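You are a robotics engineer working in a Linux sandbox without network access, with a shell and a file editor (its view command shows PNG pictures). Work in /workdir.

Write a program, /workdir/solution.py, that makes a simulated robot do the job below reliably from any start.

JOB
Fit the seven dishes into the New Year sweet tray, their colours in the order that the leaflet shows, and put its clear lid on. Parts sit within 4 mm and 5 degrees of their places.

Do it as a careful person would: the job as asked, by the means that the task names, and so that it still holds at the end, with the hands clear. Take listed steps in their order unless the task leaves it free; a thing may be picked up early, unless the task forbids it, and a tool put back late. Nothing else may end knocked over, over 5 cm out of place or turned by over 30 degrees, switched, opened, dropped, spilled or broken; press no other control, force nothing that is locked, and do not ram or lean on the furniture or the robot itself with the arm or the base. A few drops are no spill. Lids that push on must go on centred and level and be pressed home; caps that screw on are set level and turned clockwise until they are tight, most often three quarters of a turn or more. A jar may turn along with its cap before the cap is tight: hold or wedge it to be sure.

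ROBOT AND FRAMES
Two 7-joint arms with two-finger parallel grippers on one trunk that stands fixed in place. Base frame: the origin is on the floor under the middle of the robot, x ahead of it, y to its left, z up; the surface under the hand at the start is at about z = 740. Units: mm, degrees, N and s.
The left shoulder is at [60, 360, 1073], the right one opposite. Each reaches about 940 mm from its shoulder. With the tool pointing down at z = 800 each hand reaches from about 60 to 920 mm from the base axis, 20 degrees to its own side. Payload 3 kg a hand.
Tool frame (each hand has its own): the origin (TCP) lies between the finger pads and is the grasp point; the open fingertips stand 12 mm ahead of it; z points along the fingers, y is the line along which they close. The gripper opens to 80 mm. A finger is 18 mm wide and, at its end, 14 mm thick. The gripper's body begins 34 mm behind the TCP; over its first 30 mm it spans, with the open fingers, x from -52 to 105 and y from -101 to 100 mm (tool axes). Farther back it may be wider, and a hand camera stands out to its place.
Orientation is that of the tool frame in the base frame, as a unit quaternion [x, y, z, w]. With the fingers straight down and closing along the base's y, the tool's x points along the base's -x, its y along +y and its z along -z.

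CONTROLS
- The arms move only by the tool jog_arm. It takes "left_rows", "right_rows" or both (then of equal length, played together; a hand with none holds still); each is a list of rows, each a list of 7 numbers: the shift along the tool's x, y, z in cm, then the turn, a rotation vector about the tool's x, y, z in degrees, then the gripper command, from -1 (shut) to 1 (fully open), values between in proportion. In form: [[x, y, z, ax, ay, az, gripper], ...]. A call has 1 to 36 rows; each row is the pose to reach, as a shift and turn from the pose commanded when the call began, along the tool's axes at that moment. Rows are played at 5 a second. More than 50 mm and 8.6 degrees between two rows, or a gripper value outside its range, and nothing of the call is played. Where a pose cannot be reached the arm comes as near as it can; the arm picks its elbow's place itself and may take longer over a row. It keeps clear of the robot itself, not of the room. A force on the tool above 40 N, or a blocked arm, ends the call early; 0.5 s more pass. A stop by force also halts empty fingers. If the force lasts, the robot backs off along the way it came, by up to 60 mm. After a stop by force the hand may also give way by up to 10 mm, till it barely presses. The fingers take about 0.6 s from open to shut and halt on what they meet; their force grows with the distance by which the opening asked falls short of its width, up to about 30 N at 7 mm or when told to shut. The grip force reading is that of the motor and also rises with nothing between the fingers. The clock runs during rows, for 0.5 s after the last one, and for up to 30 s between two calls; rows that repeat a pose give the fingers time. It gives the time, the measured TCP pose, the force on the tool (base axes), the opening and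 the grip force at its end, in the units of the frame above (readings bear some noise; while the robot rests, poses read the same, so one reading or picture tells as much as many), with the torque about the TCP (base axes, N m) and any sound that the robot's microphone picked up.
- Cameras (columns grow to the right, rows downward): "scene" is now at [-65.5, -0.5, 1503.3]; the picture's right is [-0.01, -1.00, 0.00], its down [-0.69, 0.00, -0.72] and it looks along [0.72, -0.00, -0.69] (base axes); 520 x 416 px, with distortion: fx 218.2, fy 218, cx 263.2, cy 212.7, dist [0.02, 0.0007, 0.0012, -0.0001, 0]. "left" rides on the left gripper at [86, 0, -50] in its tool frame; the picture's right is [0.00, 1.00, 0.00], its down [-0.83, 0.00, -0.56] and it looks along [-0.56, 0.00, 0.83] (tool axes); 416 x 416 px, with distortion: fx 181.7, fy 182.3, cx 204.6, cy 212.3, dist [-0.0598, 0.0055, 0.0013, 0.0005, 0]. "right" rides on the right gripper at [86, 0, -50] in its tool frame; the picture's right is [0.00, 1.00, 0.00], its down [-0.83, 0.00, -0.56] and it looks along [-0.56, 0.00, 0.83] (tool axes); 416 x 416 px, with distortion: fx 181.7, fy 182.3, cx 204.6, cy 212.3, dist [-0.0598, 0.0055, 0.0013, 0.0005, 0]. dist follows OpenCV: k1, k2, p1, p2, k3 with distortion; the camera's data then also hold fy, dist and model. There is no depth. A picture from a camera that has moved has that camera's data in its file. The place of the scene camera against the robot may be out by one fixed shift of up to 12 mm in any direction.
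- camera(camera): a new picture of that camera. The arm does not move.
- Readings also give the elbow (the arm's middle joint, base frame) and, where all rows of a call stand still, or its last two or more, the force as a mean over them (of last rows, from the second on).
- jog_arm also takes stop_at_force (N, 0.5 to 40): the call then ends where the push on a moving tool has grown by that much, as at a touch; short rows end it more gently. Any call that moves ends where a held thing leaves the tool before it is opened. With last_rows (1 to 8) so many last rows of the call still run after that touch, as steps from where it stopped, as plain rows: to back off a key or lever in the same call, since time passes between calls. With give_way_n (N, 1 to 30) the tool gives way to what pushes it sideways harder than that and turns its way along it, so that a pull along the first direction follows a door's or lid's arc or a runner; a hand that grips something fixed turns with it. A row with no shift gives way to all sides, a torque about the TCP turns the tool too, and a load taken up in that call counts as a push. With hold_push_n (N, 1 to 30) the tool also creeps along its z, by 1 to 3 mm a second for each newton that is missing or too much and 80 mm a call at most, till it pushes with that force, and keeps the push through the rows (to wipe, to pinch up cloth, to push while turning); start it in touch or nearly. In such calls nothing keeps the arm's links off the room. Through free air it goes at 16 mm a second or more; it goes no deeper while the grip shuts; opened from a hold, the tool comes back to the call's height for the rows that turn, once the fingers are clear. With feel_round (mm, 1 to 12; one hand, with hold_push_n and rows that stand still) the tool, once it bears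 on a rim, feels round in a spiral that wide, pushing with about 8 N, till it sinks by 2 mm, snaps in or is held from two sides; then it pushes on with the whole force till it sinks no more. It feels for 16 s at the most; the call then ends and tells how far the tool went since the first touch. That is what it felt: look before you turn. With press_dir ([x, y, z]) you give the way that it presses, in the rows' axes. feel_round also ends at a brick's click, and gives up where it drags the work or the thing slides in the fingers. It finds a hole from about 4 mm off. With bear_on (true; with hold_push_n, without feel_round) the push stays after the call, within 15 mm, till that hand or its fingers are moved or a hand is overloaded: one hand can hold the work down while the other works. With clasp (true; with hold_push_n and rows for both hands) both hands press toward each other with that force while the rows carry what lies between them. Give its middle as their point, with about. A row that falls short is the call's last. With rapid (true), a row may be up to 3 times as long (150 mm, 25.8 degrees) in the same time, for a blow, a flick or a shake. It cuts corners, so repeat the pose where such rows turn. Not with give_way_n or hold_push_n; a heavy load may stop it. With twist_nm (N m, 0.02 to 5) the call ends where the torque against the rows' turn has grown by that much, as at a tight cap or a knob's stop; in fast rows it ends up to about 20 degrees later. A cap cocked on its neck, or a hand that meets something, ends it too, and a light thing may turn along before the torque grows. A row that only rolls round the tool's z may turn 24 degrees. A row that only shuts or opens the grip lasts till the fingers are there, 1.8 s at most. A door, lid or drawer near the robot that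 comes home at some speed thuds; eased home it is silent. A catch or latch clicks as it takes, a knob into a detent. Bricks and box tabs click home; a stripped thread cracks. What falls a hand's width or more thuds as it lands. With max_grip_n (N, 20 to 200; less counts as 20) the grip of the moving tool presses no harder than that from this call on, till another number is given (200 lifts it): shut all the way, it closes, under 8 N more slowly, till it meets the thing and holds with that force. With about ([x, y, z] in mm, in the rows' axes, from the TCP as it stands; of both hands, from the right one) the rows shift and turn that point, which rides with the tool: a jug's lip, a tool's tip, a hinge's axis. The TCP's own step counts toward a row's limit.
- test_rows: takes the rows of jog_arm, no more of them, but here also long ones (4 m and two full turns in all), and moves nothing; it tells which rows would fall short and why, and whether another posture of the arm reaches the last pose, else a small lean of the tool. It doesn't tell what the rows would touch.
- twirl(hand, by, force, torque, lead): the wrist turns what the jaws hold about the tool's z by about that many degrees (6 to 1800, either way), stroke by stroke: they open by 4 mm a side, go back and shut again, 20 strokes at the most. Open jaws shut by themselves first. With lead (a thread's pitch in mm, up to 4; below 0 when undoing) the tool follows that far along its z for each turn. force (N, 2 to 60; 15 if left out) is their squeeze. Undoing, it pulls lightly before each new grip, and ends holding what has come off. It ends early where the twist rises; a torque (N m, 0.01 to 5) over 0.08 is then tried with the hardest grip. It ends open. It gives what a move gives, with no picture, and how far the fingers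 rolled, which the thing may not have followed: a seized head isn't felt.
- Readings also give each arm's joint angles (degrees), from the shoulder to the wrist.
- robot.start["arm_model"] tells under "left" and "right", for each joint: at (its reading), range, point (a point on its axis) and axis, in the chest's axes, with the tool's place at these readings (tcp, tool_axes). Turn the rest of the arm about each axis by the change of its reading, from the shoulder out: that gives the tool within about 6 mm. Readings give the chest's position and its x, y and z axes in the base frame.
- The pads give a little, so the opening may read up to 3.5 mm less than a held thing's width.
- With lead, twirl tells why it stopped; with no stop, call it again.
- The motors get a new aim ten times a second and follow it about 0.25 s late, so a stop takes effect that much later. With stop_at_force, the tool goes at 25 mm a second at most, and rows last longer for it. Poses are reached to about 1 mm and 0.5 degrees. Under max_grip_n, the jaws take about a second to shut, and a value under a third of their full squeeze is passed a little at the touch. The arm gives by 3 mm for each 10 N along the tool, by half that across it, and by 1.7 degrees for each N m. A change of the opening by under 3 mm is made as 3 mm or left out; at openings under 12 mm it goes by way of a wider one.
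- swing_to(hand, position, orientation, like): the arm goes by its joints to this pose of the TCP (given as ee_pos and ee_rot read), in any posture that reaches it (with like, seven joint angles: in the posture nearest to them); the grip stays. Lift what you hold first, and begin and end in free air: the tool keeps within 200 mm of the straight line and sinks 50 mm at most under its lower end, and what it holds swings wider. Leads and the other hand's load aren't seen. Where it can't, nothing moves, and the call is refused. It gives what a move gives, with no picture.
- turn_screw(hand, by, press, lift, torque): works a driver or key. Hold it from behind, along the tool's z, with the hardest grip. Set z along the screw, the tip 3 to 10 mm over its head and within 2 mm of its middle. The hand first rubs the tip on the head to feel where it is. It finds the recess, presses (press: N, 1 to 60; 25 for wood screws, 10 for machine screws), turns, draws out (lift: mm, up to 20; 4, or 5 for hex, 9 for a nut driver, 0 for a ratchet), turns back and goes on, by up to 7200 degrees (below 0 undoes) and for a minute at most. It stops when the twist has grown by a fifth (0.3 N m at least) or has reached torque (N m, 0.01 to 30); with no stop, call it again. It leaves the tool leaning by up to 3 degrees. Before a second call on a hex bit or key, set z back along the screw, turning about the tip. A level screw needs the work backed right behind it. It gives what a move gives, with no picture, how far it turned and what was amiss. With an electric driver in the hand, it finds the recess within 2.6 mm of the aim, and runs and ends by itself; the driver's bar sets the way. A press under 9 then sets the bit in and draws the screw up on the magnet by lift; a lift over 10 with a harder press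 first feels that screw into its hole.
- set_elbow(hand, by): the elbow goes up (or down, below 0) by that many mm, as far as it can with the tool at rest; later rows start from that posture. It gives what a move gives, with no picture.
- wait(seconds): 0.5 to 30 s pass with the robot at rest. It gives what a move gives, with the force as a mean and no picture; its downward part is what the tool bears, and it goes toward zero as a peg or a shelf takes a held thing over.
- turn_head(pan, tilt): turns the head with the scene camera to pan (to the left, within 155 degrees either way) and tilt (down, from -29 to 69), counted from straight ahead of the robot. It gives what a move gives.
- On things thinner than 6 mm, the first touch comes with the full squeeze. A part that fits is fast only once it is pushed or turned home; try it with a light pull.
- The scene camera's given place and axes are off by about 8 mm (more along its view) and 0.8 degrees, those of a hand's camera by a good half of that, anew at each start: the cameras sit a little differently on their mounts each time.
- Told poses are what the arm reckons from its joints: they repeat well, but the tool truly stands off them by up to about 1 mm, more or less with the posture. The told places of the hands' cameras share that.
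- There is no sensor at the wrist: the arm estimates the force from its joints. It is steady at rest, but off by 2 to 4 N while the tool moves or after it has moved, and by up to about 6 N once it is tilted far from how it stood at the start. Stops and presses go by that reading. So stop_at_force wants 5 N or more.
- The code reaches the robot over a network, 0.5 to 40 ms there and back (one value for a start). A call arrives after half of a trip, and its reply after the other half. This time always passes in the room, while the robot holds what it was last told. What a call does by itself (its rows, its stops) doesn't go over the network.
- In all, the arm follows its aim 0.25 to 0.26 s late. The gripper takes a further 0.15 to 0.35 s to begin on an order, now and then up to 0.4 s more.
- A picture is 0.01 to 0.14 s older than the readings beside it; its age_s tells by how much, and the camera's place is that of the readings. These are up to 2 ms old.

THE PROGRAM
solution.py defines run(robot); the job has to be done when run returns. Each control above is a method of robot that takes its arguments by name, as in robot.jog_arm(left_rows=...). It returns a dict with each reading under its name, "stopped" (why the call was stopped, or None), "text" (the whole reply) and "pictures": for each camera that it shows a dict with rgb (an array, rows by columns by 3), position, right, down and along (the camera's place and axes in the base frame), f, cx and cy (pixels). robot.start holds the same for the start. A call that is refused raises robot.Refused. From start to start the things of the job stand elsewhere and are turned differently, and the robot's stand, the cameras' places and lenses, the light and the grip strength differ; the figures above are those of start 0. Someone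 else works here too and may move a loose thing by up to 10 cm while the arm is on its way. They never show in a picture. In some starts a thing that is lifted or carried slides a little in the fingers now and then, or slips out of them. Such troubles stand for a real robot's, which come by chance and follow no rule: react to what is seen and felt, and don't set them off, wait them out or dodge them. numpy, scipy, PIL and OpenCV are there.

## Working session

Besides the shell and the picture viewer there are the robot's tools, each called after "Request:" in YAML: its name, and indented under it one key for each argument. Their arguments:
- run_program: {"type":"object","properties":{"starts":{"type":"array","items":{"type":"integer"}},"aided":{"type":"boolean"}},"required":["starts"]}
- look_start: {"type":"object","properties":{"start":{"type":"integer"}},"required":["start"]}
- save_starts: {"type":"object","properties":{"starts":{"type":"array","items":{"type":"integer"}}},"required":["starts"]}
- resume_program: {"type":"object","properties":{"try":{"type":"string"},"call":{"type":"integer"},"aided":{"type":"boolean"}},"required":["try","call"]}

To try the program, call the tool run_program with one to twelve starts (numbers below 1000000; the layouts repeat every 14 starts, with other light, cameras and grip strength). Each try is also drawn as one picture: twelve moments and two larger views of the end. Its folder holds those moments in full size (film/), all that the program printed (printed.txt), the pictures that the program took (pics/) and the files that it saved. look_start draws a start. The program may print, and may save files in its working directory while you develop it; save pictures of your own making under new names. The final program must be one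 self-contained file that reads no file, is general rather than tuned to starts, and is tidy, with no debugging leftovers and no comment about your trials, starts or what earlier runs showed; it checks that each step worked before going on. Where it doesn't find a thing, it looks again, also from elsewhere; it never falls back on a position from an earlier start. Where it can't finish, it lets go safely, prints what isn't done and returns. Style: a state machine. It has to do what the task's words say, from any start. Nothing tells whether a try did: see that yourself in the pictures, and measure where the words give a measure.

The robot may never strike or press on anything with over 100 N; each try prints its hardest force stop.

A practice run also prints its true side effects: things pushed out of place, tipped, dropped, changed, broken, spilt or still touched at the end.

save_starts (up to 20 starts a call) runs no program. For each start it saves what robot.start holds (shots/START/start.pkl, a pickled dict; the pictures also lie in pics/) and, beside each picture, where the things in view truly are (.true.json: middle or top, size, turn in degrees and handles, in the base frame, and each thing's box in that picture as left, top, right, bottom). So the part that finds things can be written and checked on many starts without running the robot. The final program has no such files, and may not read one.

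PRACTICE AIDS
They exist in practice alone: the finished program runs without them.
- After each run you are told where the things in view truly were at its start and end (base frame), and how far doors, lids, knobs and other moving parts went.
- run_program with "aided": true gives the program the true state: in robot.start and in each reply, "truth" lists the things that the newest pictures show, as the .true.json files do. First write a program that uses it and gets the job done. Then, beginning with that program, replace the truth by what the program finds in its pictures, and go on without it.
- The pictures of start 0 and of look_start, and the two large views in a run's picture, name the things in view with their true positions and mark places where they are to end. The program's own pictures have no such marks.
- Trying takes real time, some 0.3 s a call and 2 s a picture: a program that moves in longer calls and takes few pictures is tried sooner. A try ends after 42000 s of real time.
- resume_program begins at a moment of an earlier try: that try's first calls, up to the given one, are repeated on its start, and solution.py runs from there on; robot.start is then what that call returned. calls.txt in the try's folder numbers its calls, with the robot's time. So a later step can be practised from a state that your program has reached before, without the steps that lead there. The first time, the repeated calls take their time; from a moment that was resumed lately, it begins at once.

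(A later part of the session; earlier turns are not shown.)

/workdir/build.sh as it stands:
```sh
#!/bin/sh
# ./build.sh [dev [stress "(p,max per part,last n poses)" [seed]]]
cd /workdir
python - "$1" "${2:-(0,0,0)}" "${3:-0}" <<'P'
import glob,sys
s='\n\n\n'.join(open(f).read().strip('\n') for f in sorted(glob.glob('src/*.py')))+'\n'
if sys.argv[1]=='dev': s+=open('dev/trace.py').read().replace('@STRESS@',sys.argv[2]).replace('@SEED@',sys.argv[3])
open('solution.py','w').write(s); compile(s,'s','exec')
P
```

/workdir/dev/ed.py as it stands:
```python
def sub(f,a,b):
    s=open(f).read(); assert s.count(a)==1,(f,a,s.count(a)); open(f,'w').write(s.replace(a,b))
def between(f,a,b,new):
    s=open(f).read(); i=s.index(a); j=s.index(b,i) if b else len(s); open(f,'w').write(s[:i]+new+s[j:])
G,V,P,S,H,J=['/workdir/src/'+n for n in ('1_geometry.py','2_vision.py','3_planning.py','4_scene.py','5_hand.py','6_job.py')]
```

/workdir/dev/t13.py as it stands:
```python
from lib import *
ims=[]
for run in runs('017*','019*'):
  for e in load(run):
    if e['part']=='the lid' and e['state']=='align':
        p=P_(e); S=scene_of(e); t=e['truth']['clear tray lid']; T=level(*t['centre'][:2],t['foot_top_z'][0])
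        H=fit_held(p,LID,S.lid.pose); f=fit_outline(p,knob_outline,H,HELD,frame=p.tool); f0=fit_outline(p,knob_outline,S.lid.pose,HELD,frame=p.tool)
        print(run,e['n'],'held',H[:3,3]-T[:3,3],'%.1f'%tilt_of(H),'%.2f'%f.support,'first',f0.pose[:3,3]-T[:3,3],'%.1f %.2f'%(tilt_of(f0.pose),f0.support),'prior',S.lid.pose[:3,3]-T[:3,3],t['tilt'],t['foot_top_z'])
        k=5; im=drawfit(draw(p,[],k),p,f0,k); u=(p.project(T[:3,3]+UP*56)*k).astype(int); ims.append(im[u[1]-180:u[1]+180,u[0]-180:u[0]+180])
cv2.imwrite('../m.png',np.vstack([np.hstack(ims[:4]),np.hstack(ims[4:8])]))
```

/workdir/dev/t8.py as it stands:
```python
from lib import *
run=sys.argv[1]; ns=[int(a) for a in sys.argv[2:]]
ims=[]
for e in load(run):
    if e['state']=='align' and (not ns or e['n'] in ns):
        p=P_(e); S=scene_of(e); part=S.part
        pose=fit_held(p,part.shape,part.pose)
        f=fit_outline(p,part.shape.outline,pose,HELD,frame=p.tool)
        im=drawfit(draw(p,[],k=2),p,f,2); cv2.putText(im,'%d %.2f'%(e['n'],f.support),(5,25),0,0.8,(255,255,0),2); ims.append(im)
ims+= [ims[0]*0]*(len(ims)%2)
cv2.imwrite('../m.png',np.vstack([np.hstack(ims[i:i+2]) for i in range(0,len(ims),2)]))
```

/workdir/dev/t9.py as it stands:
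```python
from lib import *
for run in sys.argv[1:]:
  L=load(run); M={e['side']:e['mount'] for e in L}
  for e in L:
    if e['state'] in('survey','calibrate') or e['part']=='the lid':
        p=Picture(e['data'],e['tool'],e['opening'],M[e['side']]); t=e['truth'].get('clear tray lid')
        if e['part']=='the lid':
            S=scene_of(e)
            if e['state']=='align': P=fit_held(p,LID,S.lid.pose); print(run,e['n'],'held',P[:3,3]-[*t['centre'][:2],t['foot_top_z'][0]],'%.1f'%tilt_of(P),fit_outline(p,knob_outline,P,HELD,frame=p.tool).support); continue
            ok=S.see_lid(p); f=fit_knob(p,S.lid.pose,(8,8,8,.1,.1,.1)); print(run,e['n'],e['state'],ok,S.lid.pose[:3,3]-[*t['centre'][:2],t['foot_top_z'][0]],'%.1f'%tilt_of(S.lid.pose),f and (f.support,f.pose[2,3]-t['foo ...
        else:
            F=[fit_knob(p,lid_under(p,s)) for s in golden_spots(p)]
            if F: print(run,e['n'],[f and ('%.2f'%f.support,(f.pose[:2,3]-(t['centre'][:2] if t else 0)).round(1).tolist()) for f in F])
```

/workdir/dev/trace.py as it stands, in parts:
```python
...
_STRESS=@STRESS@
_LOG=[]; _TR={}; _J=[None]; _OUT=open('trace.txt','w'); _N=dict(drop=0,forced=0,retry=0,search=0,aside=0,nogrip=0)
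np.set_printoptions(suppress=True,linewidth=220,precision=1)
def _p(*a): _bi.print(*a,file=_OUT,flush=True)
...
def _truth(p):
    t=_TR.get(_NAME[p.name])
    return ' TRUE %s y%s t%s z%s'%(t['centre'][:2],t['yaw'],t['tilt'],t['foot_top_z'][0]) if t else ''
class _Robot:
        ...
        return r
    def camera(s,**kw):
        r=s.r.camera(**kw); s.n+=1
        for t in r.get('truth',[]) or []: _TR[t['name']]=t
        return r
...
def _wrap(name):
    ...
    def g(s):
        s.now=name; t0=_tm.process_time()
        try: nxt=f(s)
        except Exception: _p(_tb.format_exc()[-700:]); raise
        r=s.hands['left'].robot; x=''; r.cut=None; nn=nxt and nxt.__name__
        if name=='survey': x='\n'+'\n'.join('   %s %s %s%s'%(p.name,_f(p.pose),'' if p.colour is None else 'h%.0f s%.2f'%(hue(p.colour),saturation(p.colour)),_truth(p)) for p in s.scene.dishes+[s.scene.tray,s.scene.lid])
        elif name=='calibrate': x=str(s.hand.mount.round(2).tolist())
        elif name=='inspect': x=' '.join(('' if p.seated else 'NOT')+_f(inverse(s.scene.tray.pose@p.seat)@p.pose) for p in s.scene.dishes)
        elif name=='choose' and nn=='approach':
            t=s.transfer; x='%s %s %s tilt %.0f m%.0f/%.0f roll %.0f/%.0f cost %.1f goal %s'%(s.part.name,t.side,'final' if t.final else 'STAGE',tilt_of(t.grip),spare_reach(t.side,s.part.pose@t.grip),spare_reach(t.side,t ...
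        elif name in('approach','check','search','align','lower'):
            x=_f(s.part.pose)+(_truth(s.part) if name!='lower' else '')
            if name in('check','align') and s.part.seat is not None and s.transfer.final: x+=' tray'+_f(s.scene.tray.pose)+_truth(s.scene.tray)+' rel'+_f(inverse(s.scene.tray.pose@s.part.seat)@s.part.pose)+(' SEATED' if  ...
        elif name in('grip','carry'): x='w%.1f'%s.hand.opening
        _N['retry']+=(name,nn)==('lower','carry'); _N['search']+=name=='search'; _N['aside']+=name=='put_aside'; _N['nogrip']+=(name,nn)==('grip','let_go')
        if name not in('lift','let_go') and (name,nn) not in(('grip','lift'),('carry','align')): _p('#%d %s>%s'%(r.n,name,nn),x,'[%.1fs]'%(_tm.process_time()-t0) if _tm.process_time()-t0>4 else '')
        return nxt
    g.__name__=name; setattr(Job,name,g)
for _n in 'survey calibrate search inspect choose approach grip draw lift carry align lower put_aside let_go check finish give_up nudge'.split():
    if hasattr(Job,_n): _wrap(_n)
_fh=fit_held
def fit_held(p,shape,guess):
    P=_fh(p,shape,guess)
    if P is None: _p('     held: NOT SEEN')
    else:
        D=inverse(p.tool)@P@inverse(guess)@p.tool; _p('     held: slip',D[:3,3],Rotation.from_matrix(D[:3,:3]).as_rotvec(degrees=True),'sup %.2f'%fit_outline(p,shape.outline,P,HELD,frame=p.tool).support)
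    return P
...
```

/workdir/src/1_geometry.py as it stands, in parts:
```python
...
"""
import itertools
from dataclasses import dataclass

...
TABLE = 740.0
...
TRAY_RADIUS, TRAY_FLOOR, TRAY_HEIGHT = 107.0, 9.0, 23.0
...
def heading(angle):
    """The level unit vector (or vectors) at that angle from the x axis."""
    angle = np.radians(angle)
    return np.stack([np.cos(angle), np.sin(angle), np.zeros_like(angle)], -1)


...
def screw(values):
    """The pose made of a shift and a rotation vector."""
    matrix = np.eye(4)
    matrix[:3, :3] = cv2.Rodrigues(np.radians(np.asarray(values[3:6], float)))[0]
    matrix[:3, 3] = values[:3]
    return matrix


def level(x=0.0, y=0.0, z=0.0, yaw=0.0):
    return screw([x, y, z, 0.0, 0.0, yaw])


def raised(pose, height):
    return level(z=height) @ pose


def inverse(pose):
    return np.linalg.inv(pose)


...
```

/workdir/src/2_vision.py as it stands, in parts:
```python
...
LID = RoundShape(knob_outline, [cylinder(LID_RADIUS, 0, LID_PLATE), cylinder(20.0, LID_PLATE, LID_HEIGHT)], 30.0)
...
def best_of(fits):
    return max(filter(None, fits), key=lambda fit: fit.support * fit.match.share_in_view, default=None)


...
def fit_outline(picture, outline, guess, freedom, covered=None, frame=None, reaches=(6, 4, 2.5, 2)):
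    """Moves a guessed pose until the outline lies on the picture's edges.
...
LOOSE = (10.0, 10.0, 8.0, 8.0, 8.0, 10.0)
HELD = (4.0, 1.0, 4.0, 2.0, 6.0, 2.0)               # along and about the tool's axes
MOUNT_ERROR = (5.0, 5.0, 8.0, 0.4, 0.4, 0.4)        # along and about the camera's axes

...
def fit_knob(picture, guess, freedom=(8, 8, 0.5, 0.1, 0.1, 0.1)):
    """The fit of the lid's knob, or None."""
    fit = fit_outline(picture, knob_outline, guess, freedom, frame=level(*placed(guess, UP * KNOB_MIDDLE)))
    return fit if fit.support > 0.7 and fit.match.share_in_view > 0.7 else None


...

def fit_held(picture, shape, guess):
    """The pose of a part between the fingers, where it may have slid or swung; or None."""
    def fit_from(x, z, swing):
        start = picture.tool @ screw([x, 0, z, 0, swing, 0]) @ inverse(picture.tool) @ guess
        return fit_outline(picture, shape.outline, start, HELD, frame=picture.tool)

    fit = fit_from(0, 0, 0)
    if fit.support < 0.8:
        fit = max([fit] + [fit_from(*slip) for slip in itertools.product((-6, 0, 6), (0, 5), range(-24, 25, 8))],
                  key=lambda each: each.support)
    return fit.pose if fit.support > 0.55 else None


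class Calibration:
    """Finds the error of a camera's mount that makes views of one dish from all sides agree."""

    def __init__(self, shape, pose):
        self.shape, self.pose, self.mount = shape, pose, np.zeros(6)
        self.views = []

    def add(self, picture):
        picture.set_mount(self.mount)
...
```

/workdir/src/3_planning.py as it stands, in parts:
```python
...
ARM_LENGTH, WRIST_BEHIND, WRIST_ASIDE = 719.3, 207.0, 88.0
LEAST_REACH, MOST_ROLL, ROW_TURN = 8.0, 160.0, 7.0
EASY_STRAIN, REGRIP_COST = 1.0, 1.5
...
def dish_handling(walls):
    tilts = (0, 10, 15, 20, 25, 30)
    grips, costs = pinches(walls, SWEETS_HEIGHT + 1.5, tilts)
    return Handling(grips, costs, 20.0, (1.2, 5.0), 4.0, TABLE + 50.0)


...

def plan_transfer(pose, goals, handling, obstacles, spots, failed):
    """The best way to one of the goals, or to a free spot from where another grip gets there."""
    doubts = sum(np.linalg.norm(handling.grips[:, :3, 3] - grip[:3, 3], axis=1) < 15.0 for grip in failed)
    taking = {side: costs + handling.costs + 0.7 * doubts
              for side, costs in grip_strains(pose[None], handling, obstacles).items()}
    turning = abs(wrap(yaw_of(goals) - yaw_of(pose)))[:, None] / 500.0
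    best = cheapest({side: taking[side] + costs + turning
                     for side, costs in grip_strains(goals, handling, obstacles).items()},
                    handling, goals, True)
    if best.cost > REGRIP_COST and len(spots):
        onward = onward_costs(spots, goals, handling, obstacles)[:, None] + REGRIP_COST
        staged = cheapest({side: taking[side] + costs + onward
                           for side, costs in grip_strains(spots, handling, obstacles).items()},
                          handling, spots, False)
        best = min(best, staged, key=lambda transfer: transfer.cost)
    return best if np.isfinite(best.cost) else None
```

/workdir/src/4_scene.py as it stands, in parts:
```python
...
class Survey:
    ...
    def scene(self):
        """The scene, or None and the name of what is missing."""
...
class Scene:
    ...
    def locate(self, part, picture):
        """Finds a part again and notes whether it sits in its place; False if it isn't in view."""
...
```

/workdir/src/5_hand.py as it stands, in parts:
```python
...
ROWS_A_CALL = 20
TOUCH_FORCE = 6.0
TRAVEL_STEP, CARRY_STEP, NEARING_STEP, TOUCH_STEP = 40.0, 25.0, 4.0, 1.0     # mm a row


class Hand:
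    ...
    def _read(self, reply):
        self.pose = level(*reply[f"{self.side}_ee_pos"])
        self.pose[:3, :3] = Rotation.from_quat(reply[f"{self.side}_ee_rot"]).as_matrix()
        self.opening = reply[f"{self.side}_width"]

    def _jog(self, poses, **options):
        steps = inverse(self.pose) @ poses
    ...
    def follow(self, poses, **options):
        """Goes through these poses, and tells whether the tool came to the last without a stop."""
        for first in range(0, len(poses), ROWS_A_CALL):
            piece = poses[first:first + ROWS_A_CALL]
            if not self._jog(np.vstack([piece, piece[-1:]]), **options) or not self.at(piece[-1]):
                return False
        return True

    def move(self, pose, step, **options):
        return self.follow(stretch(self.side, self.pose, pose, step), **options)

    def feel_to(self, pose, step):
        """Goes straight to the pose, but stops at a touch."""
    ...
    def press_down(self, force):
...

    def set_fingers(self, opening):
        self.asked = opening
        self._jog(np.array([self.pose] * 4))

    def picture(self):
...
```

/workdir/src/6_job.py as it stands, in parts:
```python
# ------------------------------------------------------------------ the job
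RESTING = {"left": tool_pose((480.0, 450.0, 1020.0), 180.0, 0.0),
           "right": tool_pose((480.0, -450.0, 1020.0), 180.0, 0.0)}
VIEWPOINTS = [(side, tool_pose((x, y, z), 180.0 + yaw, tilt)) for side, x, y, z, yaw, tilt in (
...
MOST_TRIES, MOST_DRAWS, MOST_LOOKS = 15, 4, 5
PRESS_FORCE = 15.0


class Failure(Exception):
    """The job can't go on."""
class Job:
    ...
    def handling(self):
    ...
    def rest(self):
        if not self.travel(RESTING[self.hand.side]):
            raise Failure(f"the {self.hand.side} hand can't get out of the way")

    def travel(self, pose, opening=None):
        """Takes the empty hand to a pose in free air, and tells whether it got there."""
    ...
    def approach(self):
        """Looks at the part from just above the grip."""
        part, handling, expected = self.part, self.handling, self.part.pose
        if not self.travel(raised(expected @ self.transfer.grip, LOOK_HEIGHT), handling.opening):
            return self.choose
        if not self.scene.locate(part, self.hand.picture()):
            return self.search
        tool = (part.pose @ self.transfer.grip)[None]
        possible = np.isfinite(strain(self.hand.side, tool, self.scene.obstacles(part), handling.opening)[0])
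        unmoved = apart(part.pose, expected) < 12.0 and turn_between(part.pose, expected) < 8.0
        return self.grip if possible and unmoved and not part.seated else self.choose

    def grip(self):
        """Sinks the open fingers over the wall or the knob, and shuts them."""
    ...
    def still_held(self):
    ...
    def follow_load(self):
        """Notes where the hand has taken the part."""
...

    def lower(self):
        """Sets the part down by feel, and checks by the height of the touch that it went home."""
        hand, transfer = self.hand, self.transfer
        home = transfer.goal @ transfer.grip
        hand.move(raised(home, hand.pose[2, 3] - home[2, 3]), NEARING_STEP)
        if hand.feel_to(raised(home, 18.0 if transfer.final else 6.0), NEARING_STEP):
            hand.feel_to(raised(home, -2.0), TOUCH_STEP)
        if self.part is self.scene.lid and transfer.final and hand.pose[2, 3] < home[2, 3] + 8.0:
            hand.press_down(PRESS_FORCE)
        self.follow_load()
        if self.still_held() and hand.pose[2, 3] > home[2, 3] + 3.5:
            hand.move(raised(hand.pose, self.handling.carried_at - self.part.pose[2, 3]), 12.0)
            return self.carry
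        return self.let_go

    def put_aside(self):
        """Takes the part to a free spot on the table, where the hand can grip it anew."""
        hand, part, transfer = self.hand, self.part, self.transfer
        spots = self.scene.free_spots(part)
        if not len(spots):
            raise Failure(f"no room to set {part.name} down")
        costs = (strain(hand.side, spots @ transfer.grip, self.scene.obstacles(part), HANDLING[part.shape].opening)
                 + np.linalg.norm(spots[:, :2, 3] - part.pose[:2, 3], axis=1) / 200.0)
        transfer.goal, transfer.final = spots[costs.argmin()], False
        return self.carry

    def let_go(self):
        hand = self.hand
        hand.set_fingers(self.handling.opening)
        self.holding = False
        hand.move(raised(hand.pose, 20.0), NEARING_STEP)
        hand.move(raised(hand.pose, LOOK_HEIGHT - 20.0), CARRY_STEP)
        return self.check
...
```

```bash
cd /workdir/dev; python - <<'P'
from ed import *
between(V,'def fit_held(','class Calibration','''def fit_held(picture, shape, guess):
    """The pose of a part between the fingers, where it may have slid or swung; or None.

    The knob hardly shows a swing, but the lid hangs level under it.
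    """
    freedom, swings = (HANGING, [0]) if shape is LID else (PINCHED, range(-24, 25, 8))

    def fit_from(x, z, swing):
        start = picture.tool @ screw([x, 0, z, 0, swing, 0]) @ inverse(picture.tool) @ guess
        return fit_outline(picture, shape.outline, start, freedom, frame=picture.tool)

    fit = fit_from(0, 0, 0)
    if fit.support < 0.8:
        slipped = best_of(fit_from(*slip) for slip in itertools.product((-6, 0, 6), (0, 5), swings))
        fit = slipped if slipped.support > fit.support + (0.2 if shape is LID else 0.05) else fit
    return fit.pose if fit.support > 0.55 else None


''')
sub(V,'''HELD = (4.0, 1.0, 4.0, 2.0, 6.0, 2.0)               # along and about the tool's axes
''','''PINCHED = (4.0, 1.0, 4.0, 2.0, 6.0, 2.0)            # along and about the tool's axes
HANGING = (4.0, 1.0, 4.0, 0.5, 0.5, 0.5)
''')
sub(V,"return fit if fit.support > 0.7 and fit.match.share_in_view > 0.7 else None","return fit if fit.support > 0.62 and fit.match.share_in_view > 0.7 else None")
sub('trace.py',"HELD,frame","PINCHED,frame")
P
sed -i 's/HELD,frame/PINCHED,frame/g' t13.py t9.py t8.py; python t13.py; python t9.py 019_start17 019_start20 2>&1 | cut -c1-200 | head -50
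```

```text
017_start5 229 held [-0.23 -0.37 -0.28] 0.4 0.84 first [-0.67 -0.23 -0.23] 0.2 0.79 prior [ 0.73 -0.7   0.6 ] 0 [797.0, 864.0]
017_start8 222 held [1.03 0.13 0.82] 0.4 0.78 first [ 2.85 -0.08  1.09] 1.9 0.76 prior [ 1.04 -1.24  1.69] 0 [795.0, 863.0]
017_start8 238 held [-0.27  1.13  1.11] 0.6 0.83 first [-0.39  1.8   1.51] 1.3 0.80 prior [1.16 0.93 1.88] 0 [796.0, 865.0]
019_start14 204 held [ 0.21 -0.57  0.45] 0.5 0.65 first [ 0.22 -0.58  0.45] 0.5 0.68 prior [-0.35 -0.32  1.3 ] 1 [796.0, 864.0]
019_start15 225 held [ 0.32  0.43 -0.12] 0.4 0.82 first [ 1.38  0.14 -0.21] 1.3 0.82 prior [-0.07  0.63  0.08] 0 [798.0, 865.0]
019_start18 228 held [-0.6  -0.94 -0.86] 0.1 0.92 first [-2.47 -0.32 -0.75] 2.3 0.92 prior [ 0.39 -0.18  0.58] 0 [798.0, 865.0]
019_start20 230 held [ 0.75 -0.53  0.31] 0.3 0.68 first [ 0.77 -0.52  0.17] 0.5 0.65 prior [ 0.99 -0.87  1.9 ] 1 [796.0, 865.0]
019_start20 232 held [-0.79 -0.2  17.15] 0.3 0.72 first [-3.55  1.59 18.72] 4.7 0.71 prior [ 1.11 -0.96 22.06] 8 [775.0, 877.0]
019_start20 237 held [-0.7   0.6  16.09] 0.1 0.70 first [-3.42  2.04 17.52] 4.0 0.72 prior [ 0.82 -0.05 20.76] 8 [777.0, 880.0]
019_start21 199 held [-0.46 -0.69  1.8 ] 0.3 0.92 first [-1.37 -0.52  1.79] 1.2 0.92 prior [-0.13 -0.76  1.96] 1 [796.0, 866.0]
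019_start23 263 held [-0.96  0.78 -0.2 ] 0.1 0.78 first [-1.6   0.81 -0.05] 0.9 0.77 prior [-0.38  0.93  0.78] 0 [798.0, 865.0]
019_start17 3 [('0.90', [-0.5, -1.4]), None, None, None, None, None]
019_start17 5 [None, None, None, None, None]
019_start17 7 [None]
019_start17 10 [None, None, None, None]
019_start17 12 [None]
019_start17 15 [None, None, None, None, None, None]
019_start17 17 [None, None, None, None, None, None]
019_start17 19 [None, None]
019_start17 22 [None, None, None, None, None]
019_start17 24 [None, None]
019_start17 26 [None, None, None, None, None, None]
019_start17 28 [None, None, None, None, None, None]
019_start17 31 [('0.87', [-0.8, -1.0]), None, None, None, None, None]
019_start17 33 [('0.72', [-2.7, 0.8]), None, None, None, None, None]
019_start17 35 [None, None, None, None, None, None]
019_start17 208 approach True [ 0.06 -0.23 -0.1 ] 0.0 (np.float64(1.0), np.float64(-4.805860570799496)) 1
019_start17 211 search True [ 0.63 -0.85 -0.06] 0.0 (np.float64(1.0), np.float64(-4.772929987041039)) 1
019_start17 213 approach True [ 0.05  0.03 -0.15] 0.0 (np.float64(0.9655172413793104), np.float64(-5.0955670554737935)) 1
019_start17 216 search True [ 0.75 -0.38 -0.12] 0.0 (np.float64(1.0), np.float64(-4.6934600557794965)) 1
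019_start17 218 approach True [ 0.39 -0.06 -0.21] 0.0 (np.float64(1.0), np.float64(-4.814511250723626)) 2
019_start17 221 search True [ 0.62 -0.35 -0.18] 0.0 (np.float64(1.0), np.float64(-4.900184928317003)) 1
019_start17 223 approach True [ 0.28 -0.45 -0.28] 0.0 (np.float64(1.0), np.float64(-5.203670954361655)) 1
019_start17 226 search True [ 0.51 -1.22 -0.24] 0.0 (np.float64(1.0), np.float64(-5.178584240055443)) 1
019_start17 228 approach True [ 0.47 -0.32 -0.34] 0.0 (np.float64(1.0), np.float64(-5.1154068006807165)) 1
019_start17 231 search True [ 0.74 -0.49 -0.3 ] 0.0 (np.float64(1.0), np.float64(-4.949613781761514)) 1
019_start17 233 approach True [ 0.23  0.81 -0.38] 0.0 (np.float64(1.0), np.float64(-4.427607190472145)) 1
019_start17 236 search True [ 0.93  0.07 -0.37] 0.0 (np.float64(1.0), np.float64(-4.496204930822273)) 1
019_start17 238 approach True [ 0.02  0.15 -0.45] 0.0 (np.float64(0.9824561403508771), np.float64(-4.7840634529259205)) 1
019_start17 241 search True [ 0.97 -0.96 -0.42] 0.0 (np.float64(1.0), np.float64(-4.318188679094874)) 1
019_start17 243 search True [ 0.76 -1.15 -0.39] 0.0 (np.float64(1.0), np.float64(-4.230756065271521)) 4
019_start17 245 approach True [ 0.49 -0.01 -0.16] 0.0 (np.float64(1.0), np.float64(-5.085802566596499)) 1
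019_start17 248 search True [ 0.7  -0.59 -0.13] 0.0 (np.float64(1.0), np.float64(-4.532016328003351)) 1
019_start17 250 approach True [ 0.2   0.1  -0.21] 0.0 (np.float64(1.0), np.float64(-4.775947061751026)) 1
019_start17 253 search True [ 0.56 -0.17 -0.19] 0.0 (np.float64(1.0), np.float64(-4.6237491857140185)) 1
019_start17 255 approach True [ 0.32  0.22 -0.17] 0.0 (np.float64(0.9827586206896551), np.float64(-4.877455851970808)) 1
019_start17 258 search True [ 0.6  -0.32 -0.13] 0.0 (np.float64(1.0), np.float64(-4.628958368007602)) 1
019_start17 260 approach True [ 0.4   0.37 -0.22] 0.0 (np.float64(1.0), np.float64(-4.806829360252209)) 1
019_start17 263 search True [ 0.91 -0.84 -0.19] 0.0 (np.float64(1.0), np.float64(-4.579452820479219)) 1
019_start17 265 approach True [ 0.35 -0.32 -0.29] 0.0 (np.float64(0.9827586206896551), np.float64(-5.400007292981741)) 1
019_start17 268 search True [ 0.96 -0.66 -0.24] 0.0 (np.float64(1.0), np.float64(-4.3133593242725965)) 1
019_start17 270 search True [ 0.98 -0.38 -0.21] 0.0 (np.float64(1.0), np.float64(-4.029353661541904)) 4
019_start17 272 approach True [-0.21  0.44 -0.33] 0.0 (np.float64(0.9827586206896551), np.float64(-4.3259891480968236)) 1
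019_start17 275 search True [ 0.66 -0.61 -0.32] 0.0 (np.float64(1.0), np.float64(-4.841394320588961)) 1
019_start17 277 search True [ 1.01 -0.36 -0.27] 0.0 (np.float64(1.0), np.float64(-3.669913354917412)) 4
019_start17 279 approach True [ 0.29  0.21 -0.4 ] 0.0 (np.float64(1.0), np.float64(-4.851043343014794)) 1
019_start17 282 search True [ 0.84 -0.62 -0.38] 0.0 (np.float64(1.0), np.float64(-5.000899990645053)) 1
019_start17 284 approach True [ 0.22  0.31 -0.47] 0.0 (np.float64(1.0), np.float64(-4.836010745647172)) 1
019_start17 287 search True [ 0.89 -0.66 -0.44] 0.0 (np.float64(1.0), np.float64(-4.291802687431982)) 1
019_start20 3 [('0.93', [1.3, -2.4]), None, None, None, None, None]
019_start20 5 [None, None, None, None, None]
```

```bash
cd /workdir/dev; python - <<'P'
from ed import *
# posture
sub(H,'''        self.opening = reply[f"{self.side}_width"]
''','''        self.opening = reply[f"{self.side}_width"]
        self.joints = reply[f"{self.side}_joint angles"]
''')
sub(H,'''    def set_fingers(''','''    def untwist(self):
        """Swings the arm into its plain posture, if the shoulder has wound up against the upper arm."""
        if abs(self.joints[2]) > MOST_TWIST:
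            orientation = Rotation.from_matrix(self.pose[:3, :3]).as_quat()
            with contextlib.suppress(self.robot.Refused):
                self._read(self.robot.swing_to(hand=self.side, position=self.pose[:3, 3].tolist(),
                                               orientation=orientation.tolist(), like=PLAIN_POSTURE))

    def set_fingers(''')
sub(H,'''TOUCH_FORCE = 6.0
''','''TOUCH_FORCE = 6.0
PLAIN_POSTURE, MOST_TWIST = [0.0, 10.0, 0.0, 110.0, 0.0, 60.0, 0.0], 50.0
''')
sub(G,'import itertools\n','import contextlib\nimport itertools\n')
sub(J,'''(480.0, 450.0, 1020.0)''','(600.0, 520.0, 980.0)')
sub(J,'''(480.0, -450.0, 1020.0)''','(600.0, -520.0, 980.0)')
sub(J,'''            raise Failure(f"the {self.hand.side} hand can't get out of the way")
''','''            raise Failure(f"the {self.hand.side} hand can't get out of the way")
        self.hand.untwist()
''')
sub(J,'''handling.opening):
            return self.choose
        if not self.scene.locate(part, self.hand.picture()):
            return self.search
''','''handling.opening):
            part.failed_grips += (self.transfer.grip,)
            self.rest()
            return self.choose
        if not self.scene.locate(part, self.hand.picture()):
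            part.failed_grips += (self.transfer.grip,)
            return self.search
''')
sub(P,'''    doubts = sum(np.linalg.norm(handling.grips[:, :3, 3] - grip[:3, 3], axis=1) < 15.0 for grip in failed)
''','''    doubts = sum(likeness(handling.grips, grip) for grip in failed)
''')
sub(P,'''def plan_transfer(''','''def likeness(grips, grip):
    """1 for the grips that are the same as that one, less for those elsewhere or turned otherwise."""
    near = np.linalg.norm(grips[:, :3, 3] - grip[:3, 3], axis=1) < 15.0
    return near * (0.5 + 0.5 * np.exp(-np.linalg.norm(grips[:, :3, :3] - grip[:3, :3], axis=(1, 2))))


def plan_transfer(''')
sub(P,'+ 0.7 * doubts','+ doubts')
sub(P,'LEAST_REACH, MOST_ROLL, ROW_TURN = 8.0,','LEAST_REACH, MOST_ROLL, ROW_TURN = 10.0,')
sub(P,'4.0, TABLE + 50.0)','4.0, TABLE + 53.0)')
between(J,'    def lower(self):','    def put_aside','''    def lower(self):
        """Sets the part down by feel."""
        hand, transfer = self.hand, self.transfer
        home = transfer.goal @ transfer.grip
        hand.move(raised(home, hand.pose[2, 3] - home[2, 3]), NEARING_STEP)
        if hand.feel_to(raised(home, 18.0 if transfer.final else 6.0), NEARING_STEP):
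            hand.feel_to(raised(home, -2.0), TOUCH_STEP)
        return self.seat

    def seat(self):
        """Checks by the height of the touch that the part went home, and feels about if it didn't."""
        hand, transfer = self.hand, self.transfer
        home = transfer.goal @ transfer.grip

        def lacking():
            return hand.pose[2, 3] - home[2, 3] if self.still_held() else 0.0

        for shift in SHIFTS if transfer.final else []:
            if not SEAT_SLACK < lacking() < TRAY_HEIGHT - TRAY_FLOOR + SEAT_SLACK:
                break
            clear = raised(home, lacking() + 4.0)
            hand.follow(np.array([raised(hand.pose, 4.0), level(*shift) @ clear]))
            hand.feel_to(level(*shift) @ raised(home, -2.0), TOUCH_STEP)
        if self.part is self.scene.lid and transfer.final and self.still_held() and lacking() < 2 * SEAT_SLACK:
            hand.press_down(PRESS_FORCE)
        self.follow_load()
        if lacking() < SEAT_SLACK:
            return self.let_go
        hand.move(raised(hand.pose, self.handling.carried_at - self.part.pose[2, 3]), 12.0)
        return self.carry

''')
sub(J,'''PRESS_FORCE = 15.0
''','''PRESS_FORCE, SEAT_SLACK = 15.0, 3.5
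SHIFTS = np.vstack([heading(np.array([0.0, 120.0, 240.0, 60.0, 180.0, 300.0])) * radius for radius in (1.7, 3.2)])
''')
T='trace.py'
sub(T,"draw lift carry align lower put_aside","draw lift carry align lower seat put_aside")
sub(T,"elif name in('approach','check','search','align','lower'):","elif name in('approach','check','search','align','seat'):")
sub(T,"(_truth(s.part) if name!='lower' else '')","(_truth(s.part) if name!='seat' else '')+(' J%s'%np.array(s.hand.joints).round().astype(int).tolist() if name in('approach','seat') else '')")
sub(T,"(name,nn)==('lower','carry');","(name,nn)==('seat','carry'); _N['feel']+=(r.n-n0)//2 if name=='seat' and s.part.name!='the lid' else 0;")
sub(T,"s.now=name; t0","s.now=name; n0=s.hands['left'].robot.n; t0")
sub(T,"retry=0,","retry=0,feel=0,swing=0,")
sub(T,"if name not in('lift','let_go')","if name not in('lift','let_go','lower')")
sub(T,"    def camera(s,**kw):","""    def swing_to(s,**kw):
        a=s.last[kw['hand']+'_joint angles']; s.n+=1; _N['swing']+=1
        try: r=s.r.swing_to(**kw)
        except s.Refused as e: _p('     swing refused',a,e); raise
        _p('     #%d swing'%s.n,a,r[kw['hand']+'_joint angles'],r['stopped']); return r
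    def camera(s,**kw):""")
P
cd ..; ./build.sh dev
```

```text
(no output)
```

Request:
run_program:
  starts: [16,17,23,29,38,56,7,30]
  aided: true

```text
start 16: the program ran to its end; ended at 572 s after 284 calls; force stops 0; side effects: none; picture: runs/020_start16/film.png
truly, at the start (base frame, mm): lacquer sweet tray middle [812.0, -75.0, 751.0], turned -80.0 degrees; melon seed dish middle [718.0, 113.0, 756.0], turned -102.0 degrees; candied ginger dish middle [855.0, 261.0, 756.0], turned 99.0 degrees; sweet potato dish middle [600.0, -211.0, 756.0], turned -163.0 degrees; candied kumquat dish middle [841.0, 104.0, 756.0], turned -86.0 degrees; winter melon dish middle [727.0, 240.0, 756.0], turned 74.0 degrees; candied coconut dish middle [624.0, -15.0, 756.0], turned -25.0 degrees; tamarind dish middle [616.0, -333.0, 756.0], turned -48.0 degrees; clear tray lid middle [830.0, -360.0, 773.0], turned -93.0 degrees
truly, at the end (base frame, mm): lacquer sweet tray middle [771.0, -66.0, 751.0], turned -65.0 degrees; melon seed dish middle [799.0, -124.0, 765.0], turned -65.0 degrees; candied ginger dish middle [835.0, -72.0, 765.0], turned -5.0 degrees; sweet potato dish middle [809.0, -15.0, 765.0], turned 55.0 degrees; candied kumquat dish middle [744.0, -8.0, 765.0], turned 115.0 degrees; winter melon dish middle [708.0, -61.0, 765.0], turned 175.0 degrees; candied coconut dish middle [735.0, -118.0, 765.0], turned -125.0 degrees; tamarind dish middle [771.0, -66.0, 765.0], turned -65.0 degrees; clear tray lid middle [772.0, -67.0, 782.0], turned -99.0 degrees
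The seven dishes sit in the tray in the leaflet's order, and the lid is on.
RESULT OK worst [1.9 0. ] {'drop': 0, 'forced': 0, 'retry': 0, 'feel': 0, 'swing': 0, 'search': 0, 'aside': 0, 'nogrip': 1} cpu 58

start 17: the program ran to its end; ended at 481 s after 233 calls; force stops 0; side effects: none; picture: runs/020_start17/film.png
truly, at the start (base frame, mm): lacquer sweet tray middle [799.0, -49.0, 751.0], turned -85.0 degrees; melon seed dish middle [706.0, 146.0, 756.0], turned -81.0 degrees; candied ginger dish middle [855.0, 266.0, 756.0], turned 81.0 degrees; sweet potato dish middle [617.0, -219.0, 756.0], turned 176.0 degrees; candied kumquat dish middle [821.0, 137.0, 756.0], turned -99.0 degrees; winter melon dish middle [733.0, 287.0, 756.0], turned 91.0 degrees; candied coconut dish middle [596.0, 13.0, 756.0], turned 4.0 degrees; tamarind dish middle [626.0, -344.0, 756.0], turned -68.0 degrees; clear tray lid middle [876.0, -361.0, 773.0], turned -54.0 degrees
truly, at the end (base frame, mm): lacquer sweet tray middle [759.0, -49.0, 751.0], turned -64.0 degrees; melon seed dish middle [787.0, -105.0, 765.0], turned -64.0 degrees; candied ginger dish middle [823.0, -53.0, 765.0], turned -3.0 degrees; sweet potato dish middle [796.0, 5.0, 765.0], turned 55.0 degrees; candied kumquat dish middle [731.0, 9.0, 765.0], turned 115.0 degrees; winter melon dish middle [696.0, -44.0, 765.0], turned 176.0 degrees; candied coconut dish middle [724.0, -103.0, 765.0], turned -124.0 degrees; tamarind dish middle [760.0, -48.0, 765.0], turned -65.0 degrees; clear tray lid middle [761.0, -48.0, 782.0], turned -59.0 degrees
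The seven dishes sit in the tray in the leaflet's order, and the lid is on.
RESULT OK worst [2.2 1. ] {'drop': 1, 'forced': 0, 'retry': 0, 'feel': 0, 'swing': 0, 'search': 0, 'aside': 0, 'nogrip': 0} cpu 50

start 23: the program ran to its end; ended at 475 s after 226 calls; force stops 0; side effects: none; picture: runs/020_start23/film.png
truly, at the start (base frame, mm): lacquer sweet tray middle [814.0, -71.0, 751.0], turned -82.0 degrees; melon seed dish middle [643.0, 151.0, 756.0], turned -87.0 degrees; candied ginger dish middle [842.0, 289.0, 756.0], turned 87.0 degrees; sweet potato dish middle [636.0, -133.0, 756.0], turned -167.0 degrees; candied kumquat dish middle [847.0, 195.0, 756.0], turned -115.0 degrees; winter melon dish middle [692.0, 294.0, 756.0], turned 128.0 degrees; candied coconut dish middle [606.0, 13.0, 756.0], turned 4.0 degrees; tamarind dish middle [612.0, -354.0, 756.0], turned -62.0 degrees; clear tray lid middle [833.0, -378.0, 773.0], turned -87.0 degrees
truly, at the end (base frame, mm): lacquer sweet tray middle [773.0, -72.0, 751.0], turned -62.0 degrees; melon seed dish middle [804.0, -128.0, 765.0], turned -62.0 degrees; candied ginger dish middle [837.0, -74.0, 765.0], turned -1.0 degrees; sweet potato dish middle [807.0, -18.0, 765.0], turned 58.0 degrees; candied kumquat dish middle [743.0, -17.0, 765.0], turned 119.0 degrees; winter melon dish middle [709.0, -71.0, 765.0], turned 179.0 degrees; candied coconut dish middle [740.0, -127.0, 765.0], turned -122.0 degrees; tamarind dish middle [773.0, -72.0, 765.0], turned -62.0 degrees; clear tray lid middle [775.0, -72.0, 782.0], turned -88.0 degrees
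The seven dishes sit in the tray in the leaflet's order, and the lid is on.
RESULT OK worst [2. 1.] {'drop': 1, 'forced': 0, 'retry': 0, 'feel': 0, 'swing': 0, 'search': 0, 'aside': 0, 'nogrip': 1} cpu 42

start 29: the program ran to its end; ended at 470 s after 241 calls; force stops 0; side effects: none; picture: runs/020_start29/film.png
truly, at the start (base frame, mm): lacquer sweet tray middle [781.0, -36.0, 751.0], turned -93.0 degrees; melon seed dish middle [719.0, 140.0, 756.0], turned -72.0 degrees; candied ginger dish middle [914.0, 280.0, 756.0], turned 66.0 degrees; sweet potato dish middle [651.0, -225.0, 756.0], turned -162.0 degrees; candied kumquat dish middle [845.0, 169.0, 756.0], turned -125.0 degrees; winter melon dish middle [704.0, 261.0, 756.0], turned 102.0 degrees; candied coconut dish middle [596.0, 36.0, 756.0], turned 20.0 degrees; tamarind dish middle [590.0, -334.0, 756.0], turned -78.0 degrees; clear tray lid middle [826.0, -325.0, 773.0], turned -90.0 degrees
truly, at the end (base frame, mm): lacquer sweet tray middle [739.0, -37.0, 751.0], turned -112.0 degrees; melon seed dish middle [717.0, -96.0, 765.0], turned -112.0 degrees; candied ginger dish middle [778.0, -88.0, 765.0], turned -52.0 degrees; sweet potato dish middle [803.0, -27.0, 765.0], turned 8.0 degrees; candied kumquat dish middle [762.0, 23.0, 765.0], turned 68.0 degrees; winter melon dish middle [699.0, 13.0, 765.0], turned 128.0 degrees; candied coconut dish middle [677.0, -46.0, 765.0], turned -172.0 degrees; tamarind dish middle [739.0, -36.0, 765.0], turned -52.0 degrees; clear tray lid middle [739.0, -35.0, 782.0], turned -80.0 degrees
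The seven dishes sit in the tray in the leaflet's order, and the lid is on.
RESULT OK worst [2. 0.] {'drop': 1, 'forced': 0, 'retry': 0, 'feel': 0, 'swing': 0, 'search': 0, 'aside': 0, 'nogrip': 0} cpu 44

start 38: the program ran to its end; ended at 474 s after 234 calls; force stops 0; side effects: none; picture: runs/020_start38/film.png
truly, at the start (base frame, mm): lacquer sweet tray middle [794.0, -94.0, 751.0], turned -93.0 degrees; melon seed dish middle [685.0, 161.0, 756.0], turned -79.0 degrees; candied ginger dish middle [858.0, 247.0, 756.0], turned 87.0 degrees; sweet potato dish middle [622.0, -249.0, 756.0], turned -171.0 degrees; candied kumquat dish middle [862.0, 104.0, 756.0], turned -90.0 degrees; winter melon dish middle [626.0, 278.0, 756.0], turned 107.0 degrees; candied coconut dish middle [624.0, -2.0, 756.0], turned -10.0 degrees; tamarind dish middle [635.0, -400.0, 756.0], turned -61.0 degrees; clear tray lid middle [814.0, -336.0, 773.0], turned -85.0 degrees
truly, at the end (base frame, mm): lacquer sweet tray middle [754.0, -85.0, 751.0], turned -113.0 degrees; melon seed dish middle [730.0, -144.0, 765.0], turned -112.0 degrees; candied ginger dish middle [792.0, -135.0, 765.0], turned -52.0 degrees; sweet potato dish middle [818.0, -78.0, 765.0], turned 7.0 degrees; candied kumquat dish middle [780.0, -27.0, 765.0], turned 68.0 degrees; winter melon dish middle [716.0, -35.0, 765.0], turned 128.0 degrees; candied coconut dish middle [691.0, -94.0, 765.0], turned -172.0 degrees; tamarind dish middle [755.0, -85.0, 765.0], turned -53.0 degrees; clear tray lid middle [755.0, -84.0, 782.0], turned -78.0 degrees
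The seven dishes sit in the tray in the leaflet's order, and the lid is on.
RESULT OK worst [1.4 1. ] {'drop': 1, 'forced': 0, 'retry': 0, 'feel': 0, 'swing': 1, 'search': 0, 'aside': 0, 'nogrip': 0} cpu 44

start 56: the program ran to its end; ended at 460 s after 226 calls; force stops 0; side effects: none; picture: runs/020_start56/film.png
truly, at the start (base frame, mm): lacquer sweet tray middle [785.0, -29.0, 751.0], turned -92.0 degrees; melon seed dish middle [666.0, 147.0, 756.0], turned -104.0 degrees; candied ginger dish middle [898.0, 265.0, 756.0], turned 88.0 degrees; sweet potato dish middle [593.0, -174.0, 756.0], turned -159.0 degrees; candied kumquat dish middle [808.0, 147.0, 756.0], turned -89.0 degrees; winter melon dish middle [784.0, 315.0, 756.0], turned 117.0 degrees; candied coconut dish middle [605.0, -40.0, 756.0], turned 22.0 degrees; tamarind dish middle [604.0, -345.0, 756.0], turned -65.0 degrees; clear tray lid middle [820.0, -380.0, 773.0], turned -110.0 degrees
truly, at the end (base frame, mm): lacquer sweet tray middle [755.0, -28.0, 751.0], turned -72.0 degrees; melon seed dish middle [775.0, -88.0, 765.0], turned -72.0 degrees; candied ginger dish middle [818.0, -42.0, 765.0], turned -12.0 degrees; sweet potato dish middle [799.0, 19.0, 765.0], turned 47.0 degrees; candied kumquat dish middle [736.0, 32.0, 765.0], turned 107.0 degrees; winter melon dish middle [693.0, -15.0, 765.0], turned 168.0 degrees; candied coconut dish middle [712.0, -75.0, 765.0], turned -133.0 degrees; tamarind dish middle [755.0, -27.0, 765.0], turned -72.0 degrees; clear tray lid middle [753.0, -29.0, 782.0], turned -121.0 degrees
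The seven dishes sit in the tray in the leaflet's order, and the lid is on.
RESULT OK worst [2.2 1. ] {'drop': 0, 'forced': 0, 'retry': 0, 'feel': 0, 'swing': 0, 'search': 1, 'aside': 0, 'nogrip': 0} cpu 42

start 7: the program ran to its end; ended at 451 s after 223 calls; force stops 0; side effects: none; picture: runs/020_start7/film.png
truly, at the start (base frame, mm): lacquer sweet tray middle [812.0, -83.0, 751.0], turned -92.0 degrees; melon seed dish middle [620.0, 142.0, 756.0], turned -88.0 degrees; candied ginger dish middle [923.0, 252.0, 756.0], turned 70.0 degrees; sweet potato dish middle [598.0, -197.0, 756.0], turned -174.0 degrees; candied kumquat dish middle [734.0, 133.0, 756.0], turned -77.0 degrees; winter melon dish middle [786.0, 278.0, 756.0], turned 75.0 degrees; candied coconut dish middle [609.0, -56.0, 756.0], turned -6.0 degrees; tamarind dish middle [622.0, -318.0, 756.0], turned -65.0 degrees; clear tray lid middle [808.0, -358.0, 773.0], turned -79.0 degrees
truly, at the end (base frame, mm): lacquer sweet tray middle [771.0, -93.0, 751.0], turned -111.0 degrees; melon seed dish middle [748.0, -153.0, 765.0], turned -110.0 degrees; candied ginger dish middle [812.0, -143.0, 765.0], turned -50.0 degrees; sweet potato dish middle [834.0, -83.0, 765.0], turned 9.0 degrees; candied kumquat dish middle [794.0, -33.0, 765.0], turned 70.0 degrees; winter melon dish middle [730.0, -44.0, 765.0], turned 129.0 degrees; candied coconut dish middle [708.0, -104.0, 765.0], turned -170.0 degrees; tamarind dish middle [771.0, -93.0, 765.0], turned -50.0 degrees; clear tray lid middle [771.0, -93.0, 782.0], turned -70.0 degrees
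The seven dishes sit in the tray in the leaflet's order, and the lid is on.
RESULT OK worst [1. 1.] {'drop': 2, 'forced': 0, 'retry': 0, 'feel': 0, 'swing': 0, 'search': 0, 'aside': 0, 'nogrip': 0} cpu 39

start 30: the program ran to its end; ended at 491 s after 242 calls; force stops 0; side effects: none; picture: runs/020_start30/film.png
truly, at the start (base frame, mm): lacquer sweet tray middle [812.0, -75.0, 751.0], turned -80.0 degrees; melon seed dish middle [719.0, 113.0, 756.0], turned -102.0 degrees; candied ginger dish middle [855.0, 261.0, 756.0], turned 99.0 degrees; sweet potato dish middle [600.0, -211.0, 756.0], turned -163.0 degrees; candied kumquat dish middle [841.0, 104.0, 756.0], turned -86.0 degrees; winter melon dish middle [727.0, 240.0, 756.0], turned 74.0 degrees; candied coconut dish middle [624.0, -15.0, 756.0], turned -25.0 degrees; tamarind dish middle [615.0, -333.0, 756.0], turned -48.0 degrees; clear tray lid middle [830.0, -361.0, 773.0], turned -94.0 degrees
truly, at the end (base frame, mm): lacquer sweet tray middle [773.0, -87.0, 751.0], turned -60.0 degrees; melon seed dish middle [805.0, -142.0, 765.0], turned -60.0 degrees; candied ginger dish middle [836.0, -87.0, 765.0], turned 0.0 degrees; sweet potato dish middle [806.0, -32.0, 765.0], turned 60.0 degrees; candied kumquat dish middle [742.0, -31.0, 765.0], turned 120.0 degrees; winter melon dish middle [710.0, -86.0, 765.0], turned 179.0 degrees; candied coconut dish middle [741.0, -142.0, 765.0], turned -120.0 degrees; tamarind dish middle [773.0, -88.0, 765.0], turned -61.0 degrees; clear tray lid middle [775.0, -86.0, 782.0], turned -94.0 degrees
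The seven dishes sit in the tray in the leaflet's order, and the lid is on.
RESULT OK worst [2.2 1. ] {'drop': 1, 'forced': 0, 'retry': 0, 'feel': 3, 'swing': 0, 'search': 0, 'aside': 0, 'nogrip': 0} cpu 45
```

```bash
cd /workdir; cp -r src /tmp/src_020; for s in 16 23; do grep -B4 -A5 'grip>let_go' runs/020_start$s/trace.txt | cut -c1-220; echo; done; grep -B4 -A3 'search>' runs/020_start56/trace.txt | cut -c1-220; echo; grep -B3 -A2 ' swing' runs/020_start38/trace.txt | cut -c1-220; grep -h 'short by' runs/020*/trace.txt | cut -c1-220 | head; grep -o 'J\[.*\]' runs/020_start16/trace.txt | tr '\n' ' '
```

```text
#116 seat>let_go (675.7 99.5 740.8 y-30.0 t0.2) J[38, 57, -25, 80, 47, 62, 47] 
#120 check>choose (675.2 99.1 740.0 y-29.8 t0.0) TRUE [676.0, 98.0] y-30.0 t0 z740.0 
#121 choose>approach the far right dish right final tilt 20 m65/41 roll 87/128 cost 0.5 goal (833.9 -71.7 749.0 y-4.7 t0.0) 
#124 approach>grip (675.7 97.3 740.0 y-30.2 t0.0) TRUE [676.0, 98.0] y-30.0 t0 z740.0 J[25, 54, 20, 77, -43, 42, -114] 
#127 grip>let_go w0.0 
#131 check>choose (732.2 104.3 740.0 y-28.3 t0.0) TRUE [733.0, 105.0] y-29.0 t0 z740.0 tray(770.1 -66.5 740.0 y-64.7 t0.0) TRUE [770.0, -66.0] y-65.0 t0 z740.0 rel(-115.8 167.1 -9.0 y-23.6 t0.0) 
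#131 choose>approach the far right dish right final tilt 25 m30/53 roll 90/128 cost 1.6 goal (833.9 -71.7 749.0 y-4.7 t0.0) 
#133 approach>grip (732.3 104.1 740.0 y-28.4 t0.0) TRUE [733.0, 105.0] y-29.0 t0 z740.0 J[27, 62, 18, 63, -45, 43, -118] 
     held: slip [-0.2  0.2  0.4] [ 0.4  1.8 -0.1] sup 0.84
#139 align>lower (836.5 -71.5 792.8 y-4.1 t2.2) TRUE [836.0, -72.0] y-4.0 t0 z792.0 tray(771.0 -66.8 740.0 y-64.8 t0.0) TRUE [770.0, -66.0] y-65.0 t0 z740.0 rel(1.7 0.8 43.8 y0.6 t2.2) 

   the tray (814.7 -70.9 740.0 y-82.3 t0.0)  TRUE [814.0, -71.0] y-82.0 t0 z740.0
   the lid (831.0 -378.1 740.0 y0.0 t0.0)  TRUE [833.0, -378.0] y-87.0 t0 z740.0 [10.6s]
#35 choose>approach the tray right STAGE tilt 10 m95/127 roll 54/75 cost 2.4 goal (774.7 -70.9 740.0 y-62.3 t0.0) 
#37 approach>grip (814.1 -70.3 740.0 y-82.1 t0.0) TRUE [814.0, -71.0] y-82.0 t0 z740.0 J[15, 45, 6, 89, -20, 45, -95] 
#40 grip>let_go w0.0 
#44 check>choose (891.1 -46.5 740.0 y-78.6 t0.0) TRUE [890.0, -47.0] y-78.0 t0 z740.0 
#44 choose>approach the tray right STAGE tilt 10 m16/127 roll 58/75 cost 2.9 goal (774.7 -70.9 740.0 y-62.3 t0.0) 
#46 approach>grip (890.5 -46.1 740.0 y-78.3 t0.0) TRUE [890.0, -47.0] y-78.0 t0 z740.0 J[16, 63, 8, 55, -19, 60, -103] 
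#49 grip>draw w6.1 
#52 draw>let_go  

#198 choose>inspect  
#201 inspect>choose (-1.4 0.1 0.3 y120.5 t0.3) (-0.7 1.5 -0.6 y0.2 t0.4) (0.1 0.1 -0.2 y-0.0 t1.0) (1.0 -0.2 -0.6 y-0.2 t0.6) (-1.0 -0.0 0.0 y-0.0 t0.9) (-0.4 0.5 -0.1 y0.5 t0.2) (-0.7 0.1 0.5 y-0.1 t0.4) [4.2s]
#201 choose>approach the lid right final tilt 15 m79/64 roll 81/72 cost 0.2 goal (755.6 -29.2 749.0 y17.2 t0.0) 
#203 approach>search (820.2 -379.9 740.0 y0.0 t0.0) TRUE [814.0, -308.0] y-109.0 t0 z740.0 J[-9, 46, 12, 83, -28, 43, -118] 
#206 search>choose (814.6 -308.0 739.9 y0.0 t0.0) TRUE [814.0, -308.0] y-109.0 t0 z740.0 
#206 choose>approach the lid right final tilt 15 m97/74 roll 121/87 cost 0.9 goal (755.6 -29.2 749.0 y-12.8 t0.0) 
#208 approach>grip (814.2 -307.4 739.8 y0.0 t0.0) TRUE [814.0, -308.0] y-109.0 t0 z740.0 J[-18, 47, 26, 88, -31, 37, -158] 
     held: slip [ 1.3 -0.7 -0.2] [0. 0. 0.] sup 0.79

     #189 jog 21 [687.9, -22.8, 786.0] F [-1.6, 1.4, 0.9] w 2.4 stopped in row 21 (left hand): the force on the tool changed by as much as  
#189 seat>let_go (715.1 -36.0 751.0 y127.6 t0.3) J[49, 56, -20, 81, 3, 42, -99] 
#193 check>choose (715.2 -36.4 749.4 y127.7 t0.7) TRUE [716.0, -35.0] y128.0 t0 z749.0 tray(753.9 -86.7 740.0 y-112.5 t0.0) TRUE [754.0, -85.0] y-113.0 t0 z740.0 rel(-0.5 0.1 0.4 y0.2 t0.7) SEATED 
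     #195 swing [39.9, 16.7, -58.7, 121.0, 18.4, 51.6, -29.4] [-16.9, 9.1, 0.4, 121.3, 0.4, 50.0, -16.7] None
#195 choose>approach the near right dish right final tilt 15 m74/151 roll 0/-153 cost 1.2 goal (690.5 -95.0 749.0 y-172.5 t0.0) 
#197 approach>grip (622.5 -2.9 740.0 y-9.5 t0.0) TRUE [624.0, -2.0] y-10.0 t0 z740.0 J[22, 48, 18, 80, -28, 66, -38] 
J[14, 44, 7, 90, -21, 44, -97] J[-13, 20, 10, 136, -34, 12, -134] J[18, 54, 6, 81, -28, 40, -102] J[31, 53, 10, 74, -34, 46, -103] J[-4, 57, 23, 85, -37, 25, -161] J[0, 53, 7, 78, -14, 30, -164] J[38, 57, -25, 80, 47, 62, 47] J[25, 54, 20, 77, -43, 42, -114] J[27, 62, 18, 63, -45, 43, -118] J[3, 68, 28, 67, -43, 30, -162] J[7, 20, 9, 130, -34, 33, -69] J[30, 59, 14, 72, -34, 55, -69] J[43, 49, -20, 79, 7, 72, -29] J[11, 68, 20, 63, -27, 32, -171] J[14, 57, 11, 69, -24, 36, -148] J[26, 56, -14, 76, 26, 67, 26] J[22, 34, 2, 107, -26, 34, -98] J[27, 55, 3, 79, -26, 42, -100] J[-18, 40, 26, 106, -26, 25, -179] J[38, 61, -2, 65, -14, 61, -58] J[20, 33, 16, 108, -34, 45, -67] J[15, 42, 4, 100, -7, 53, -7] J[0, 25, 14, 125, -41, 27, -94] J[9, 46, 14, 96, -39, 38, -89] J[-12, 47, 16, 85, -36, 36, -125] J[16, 56, 13, 75, -40, 46, -95] 
```

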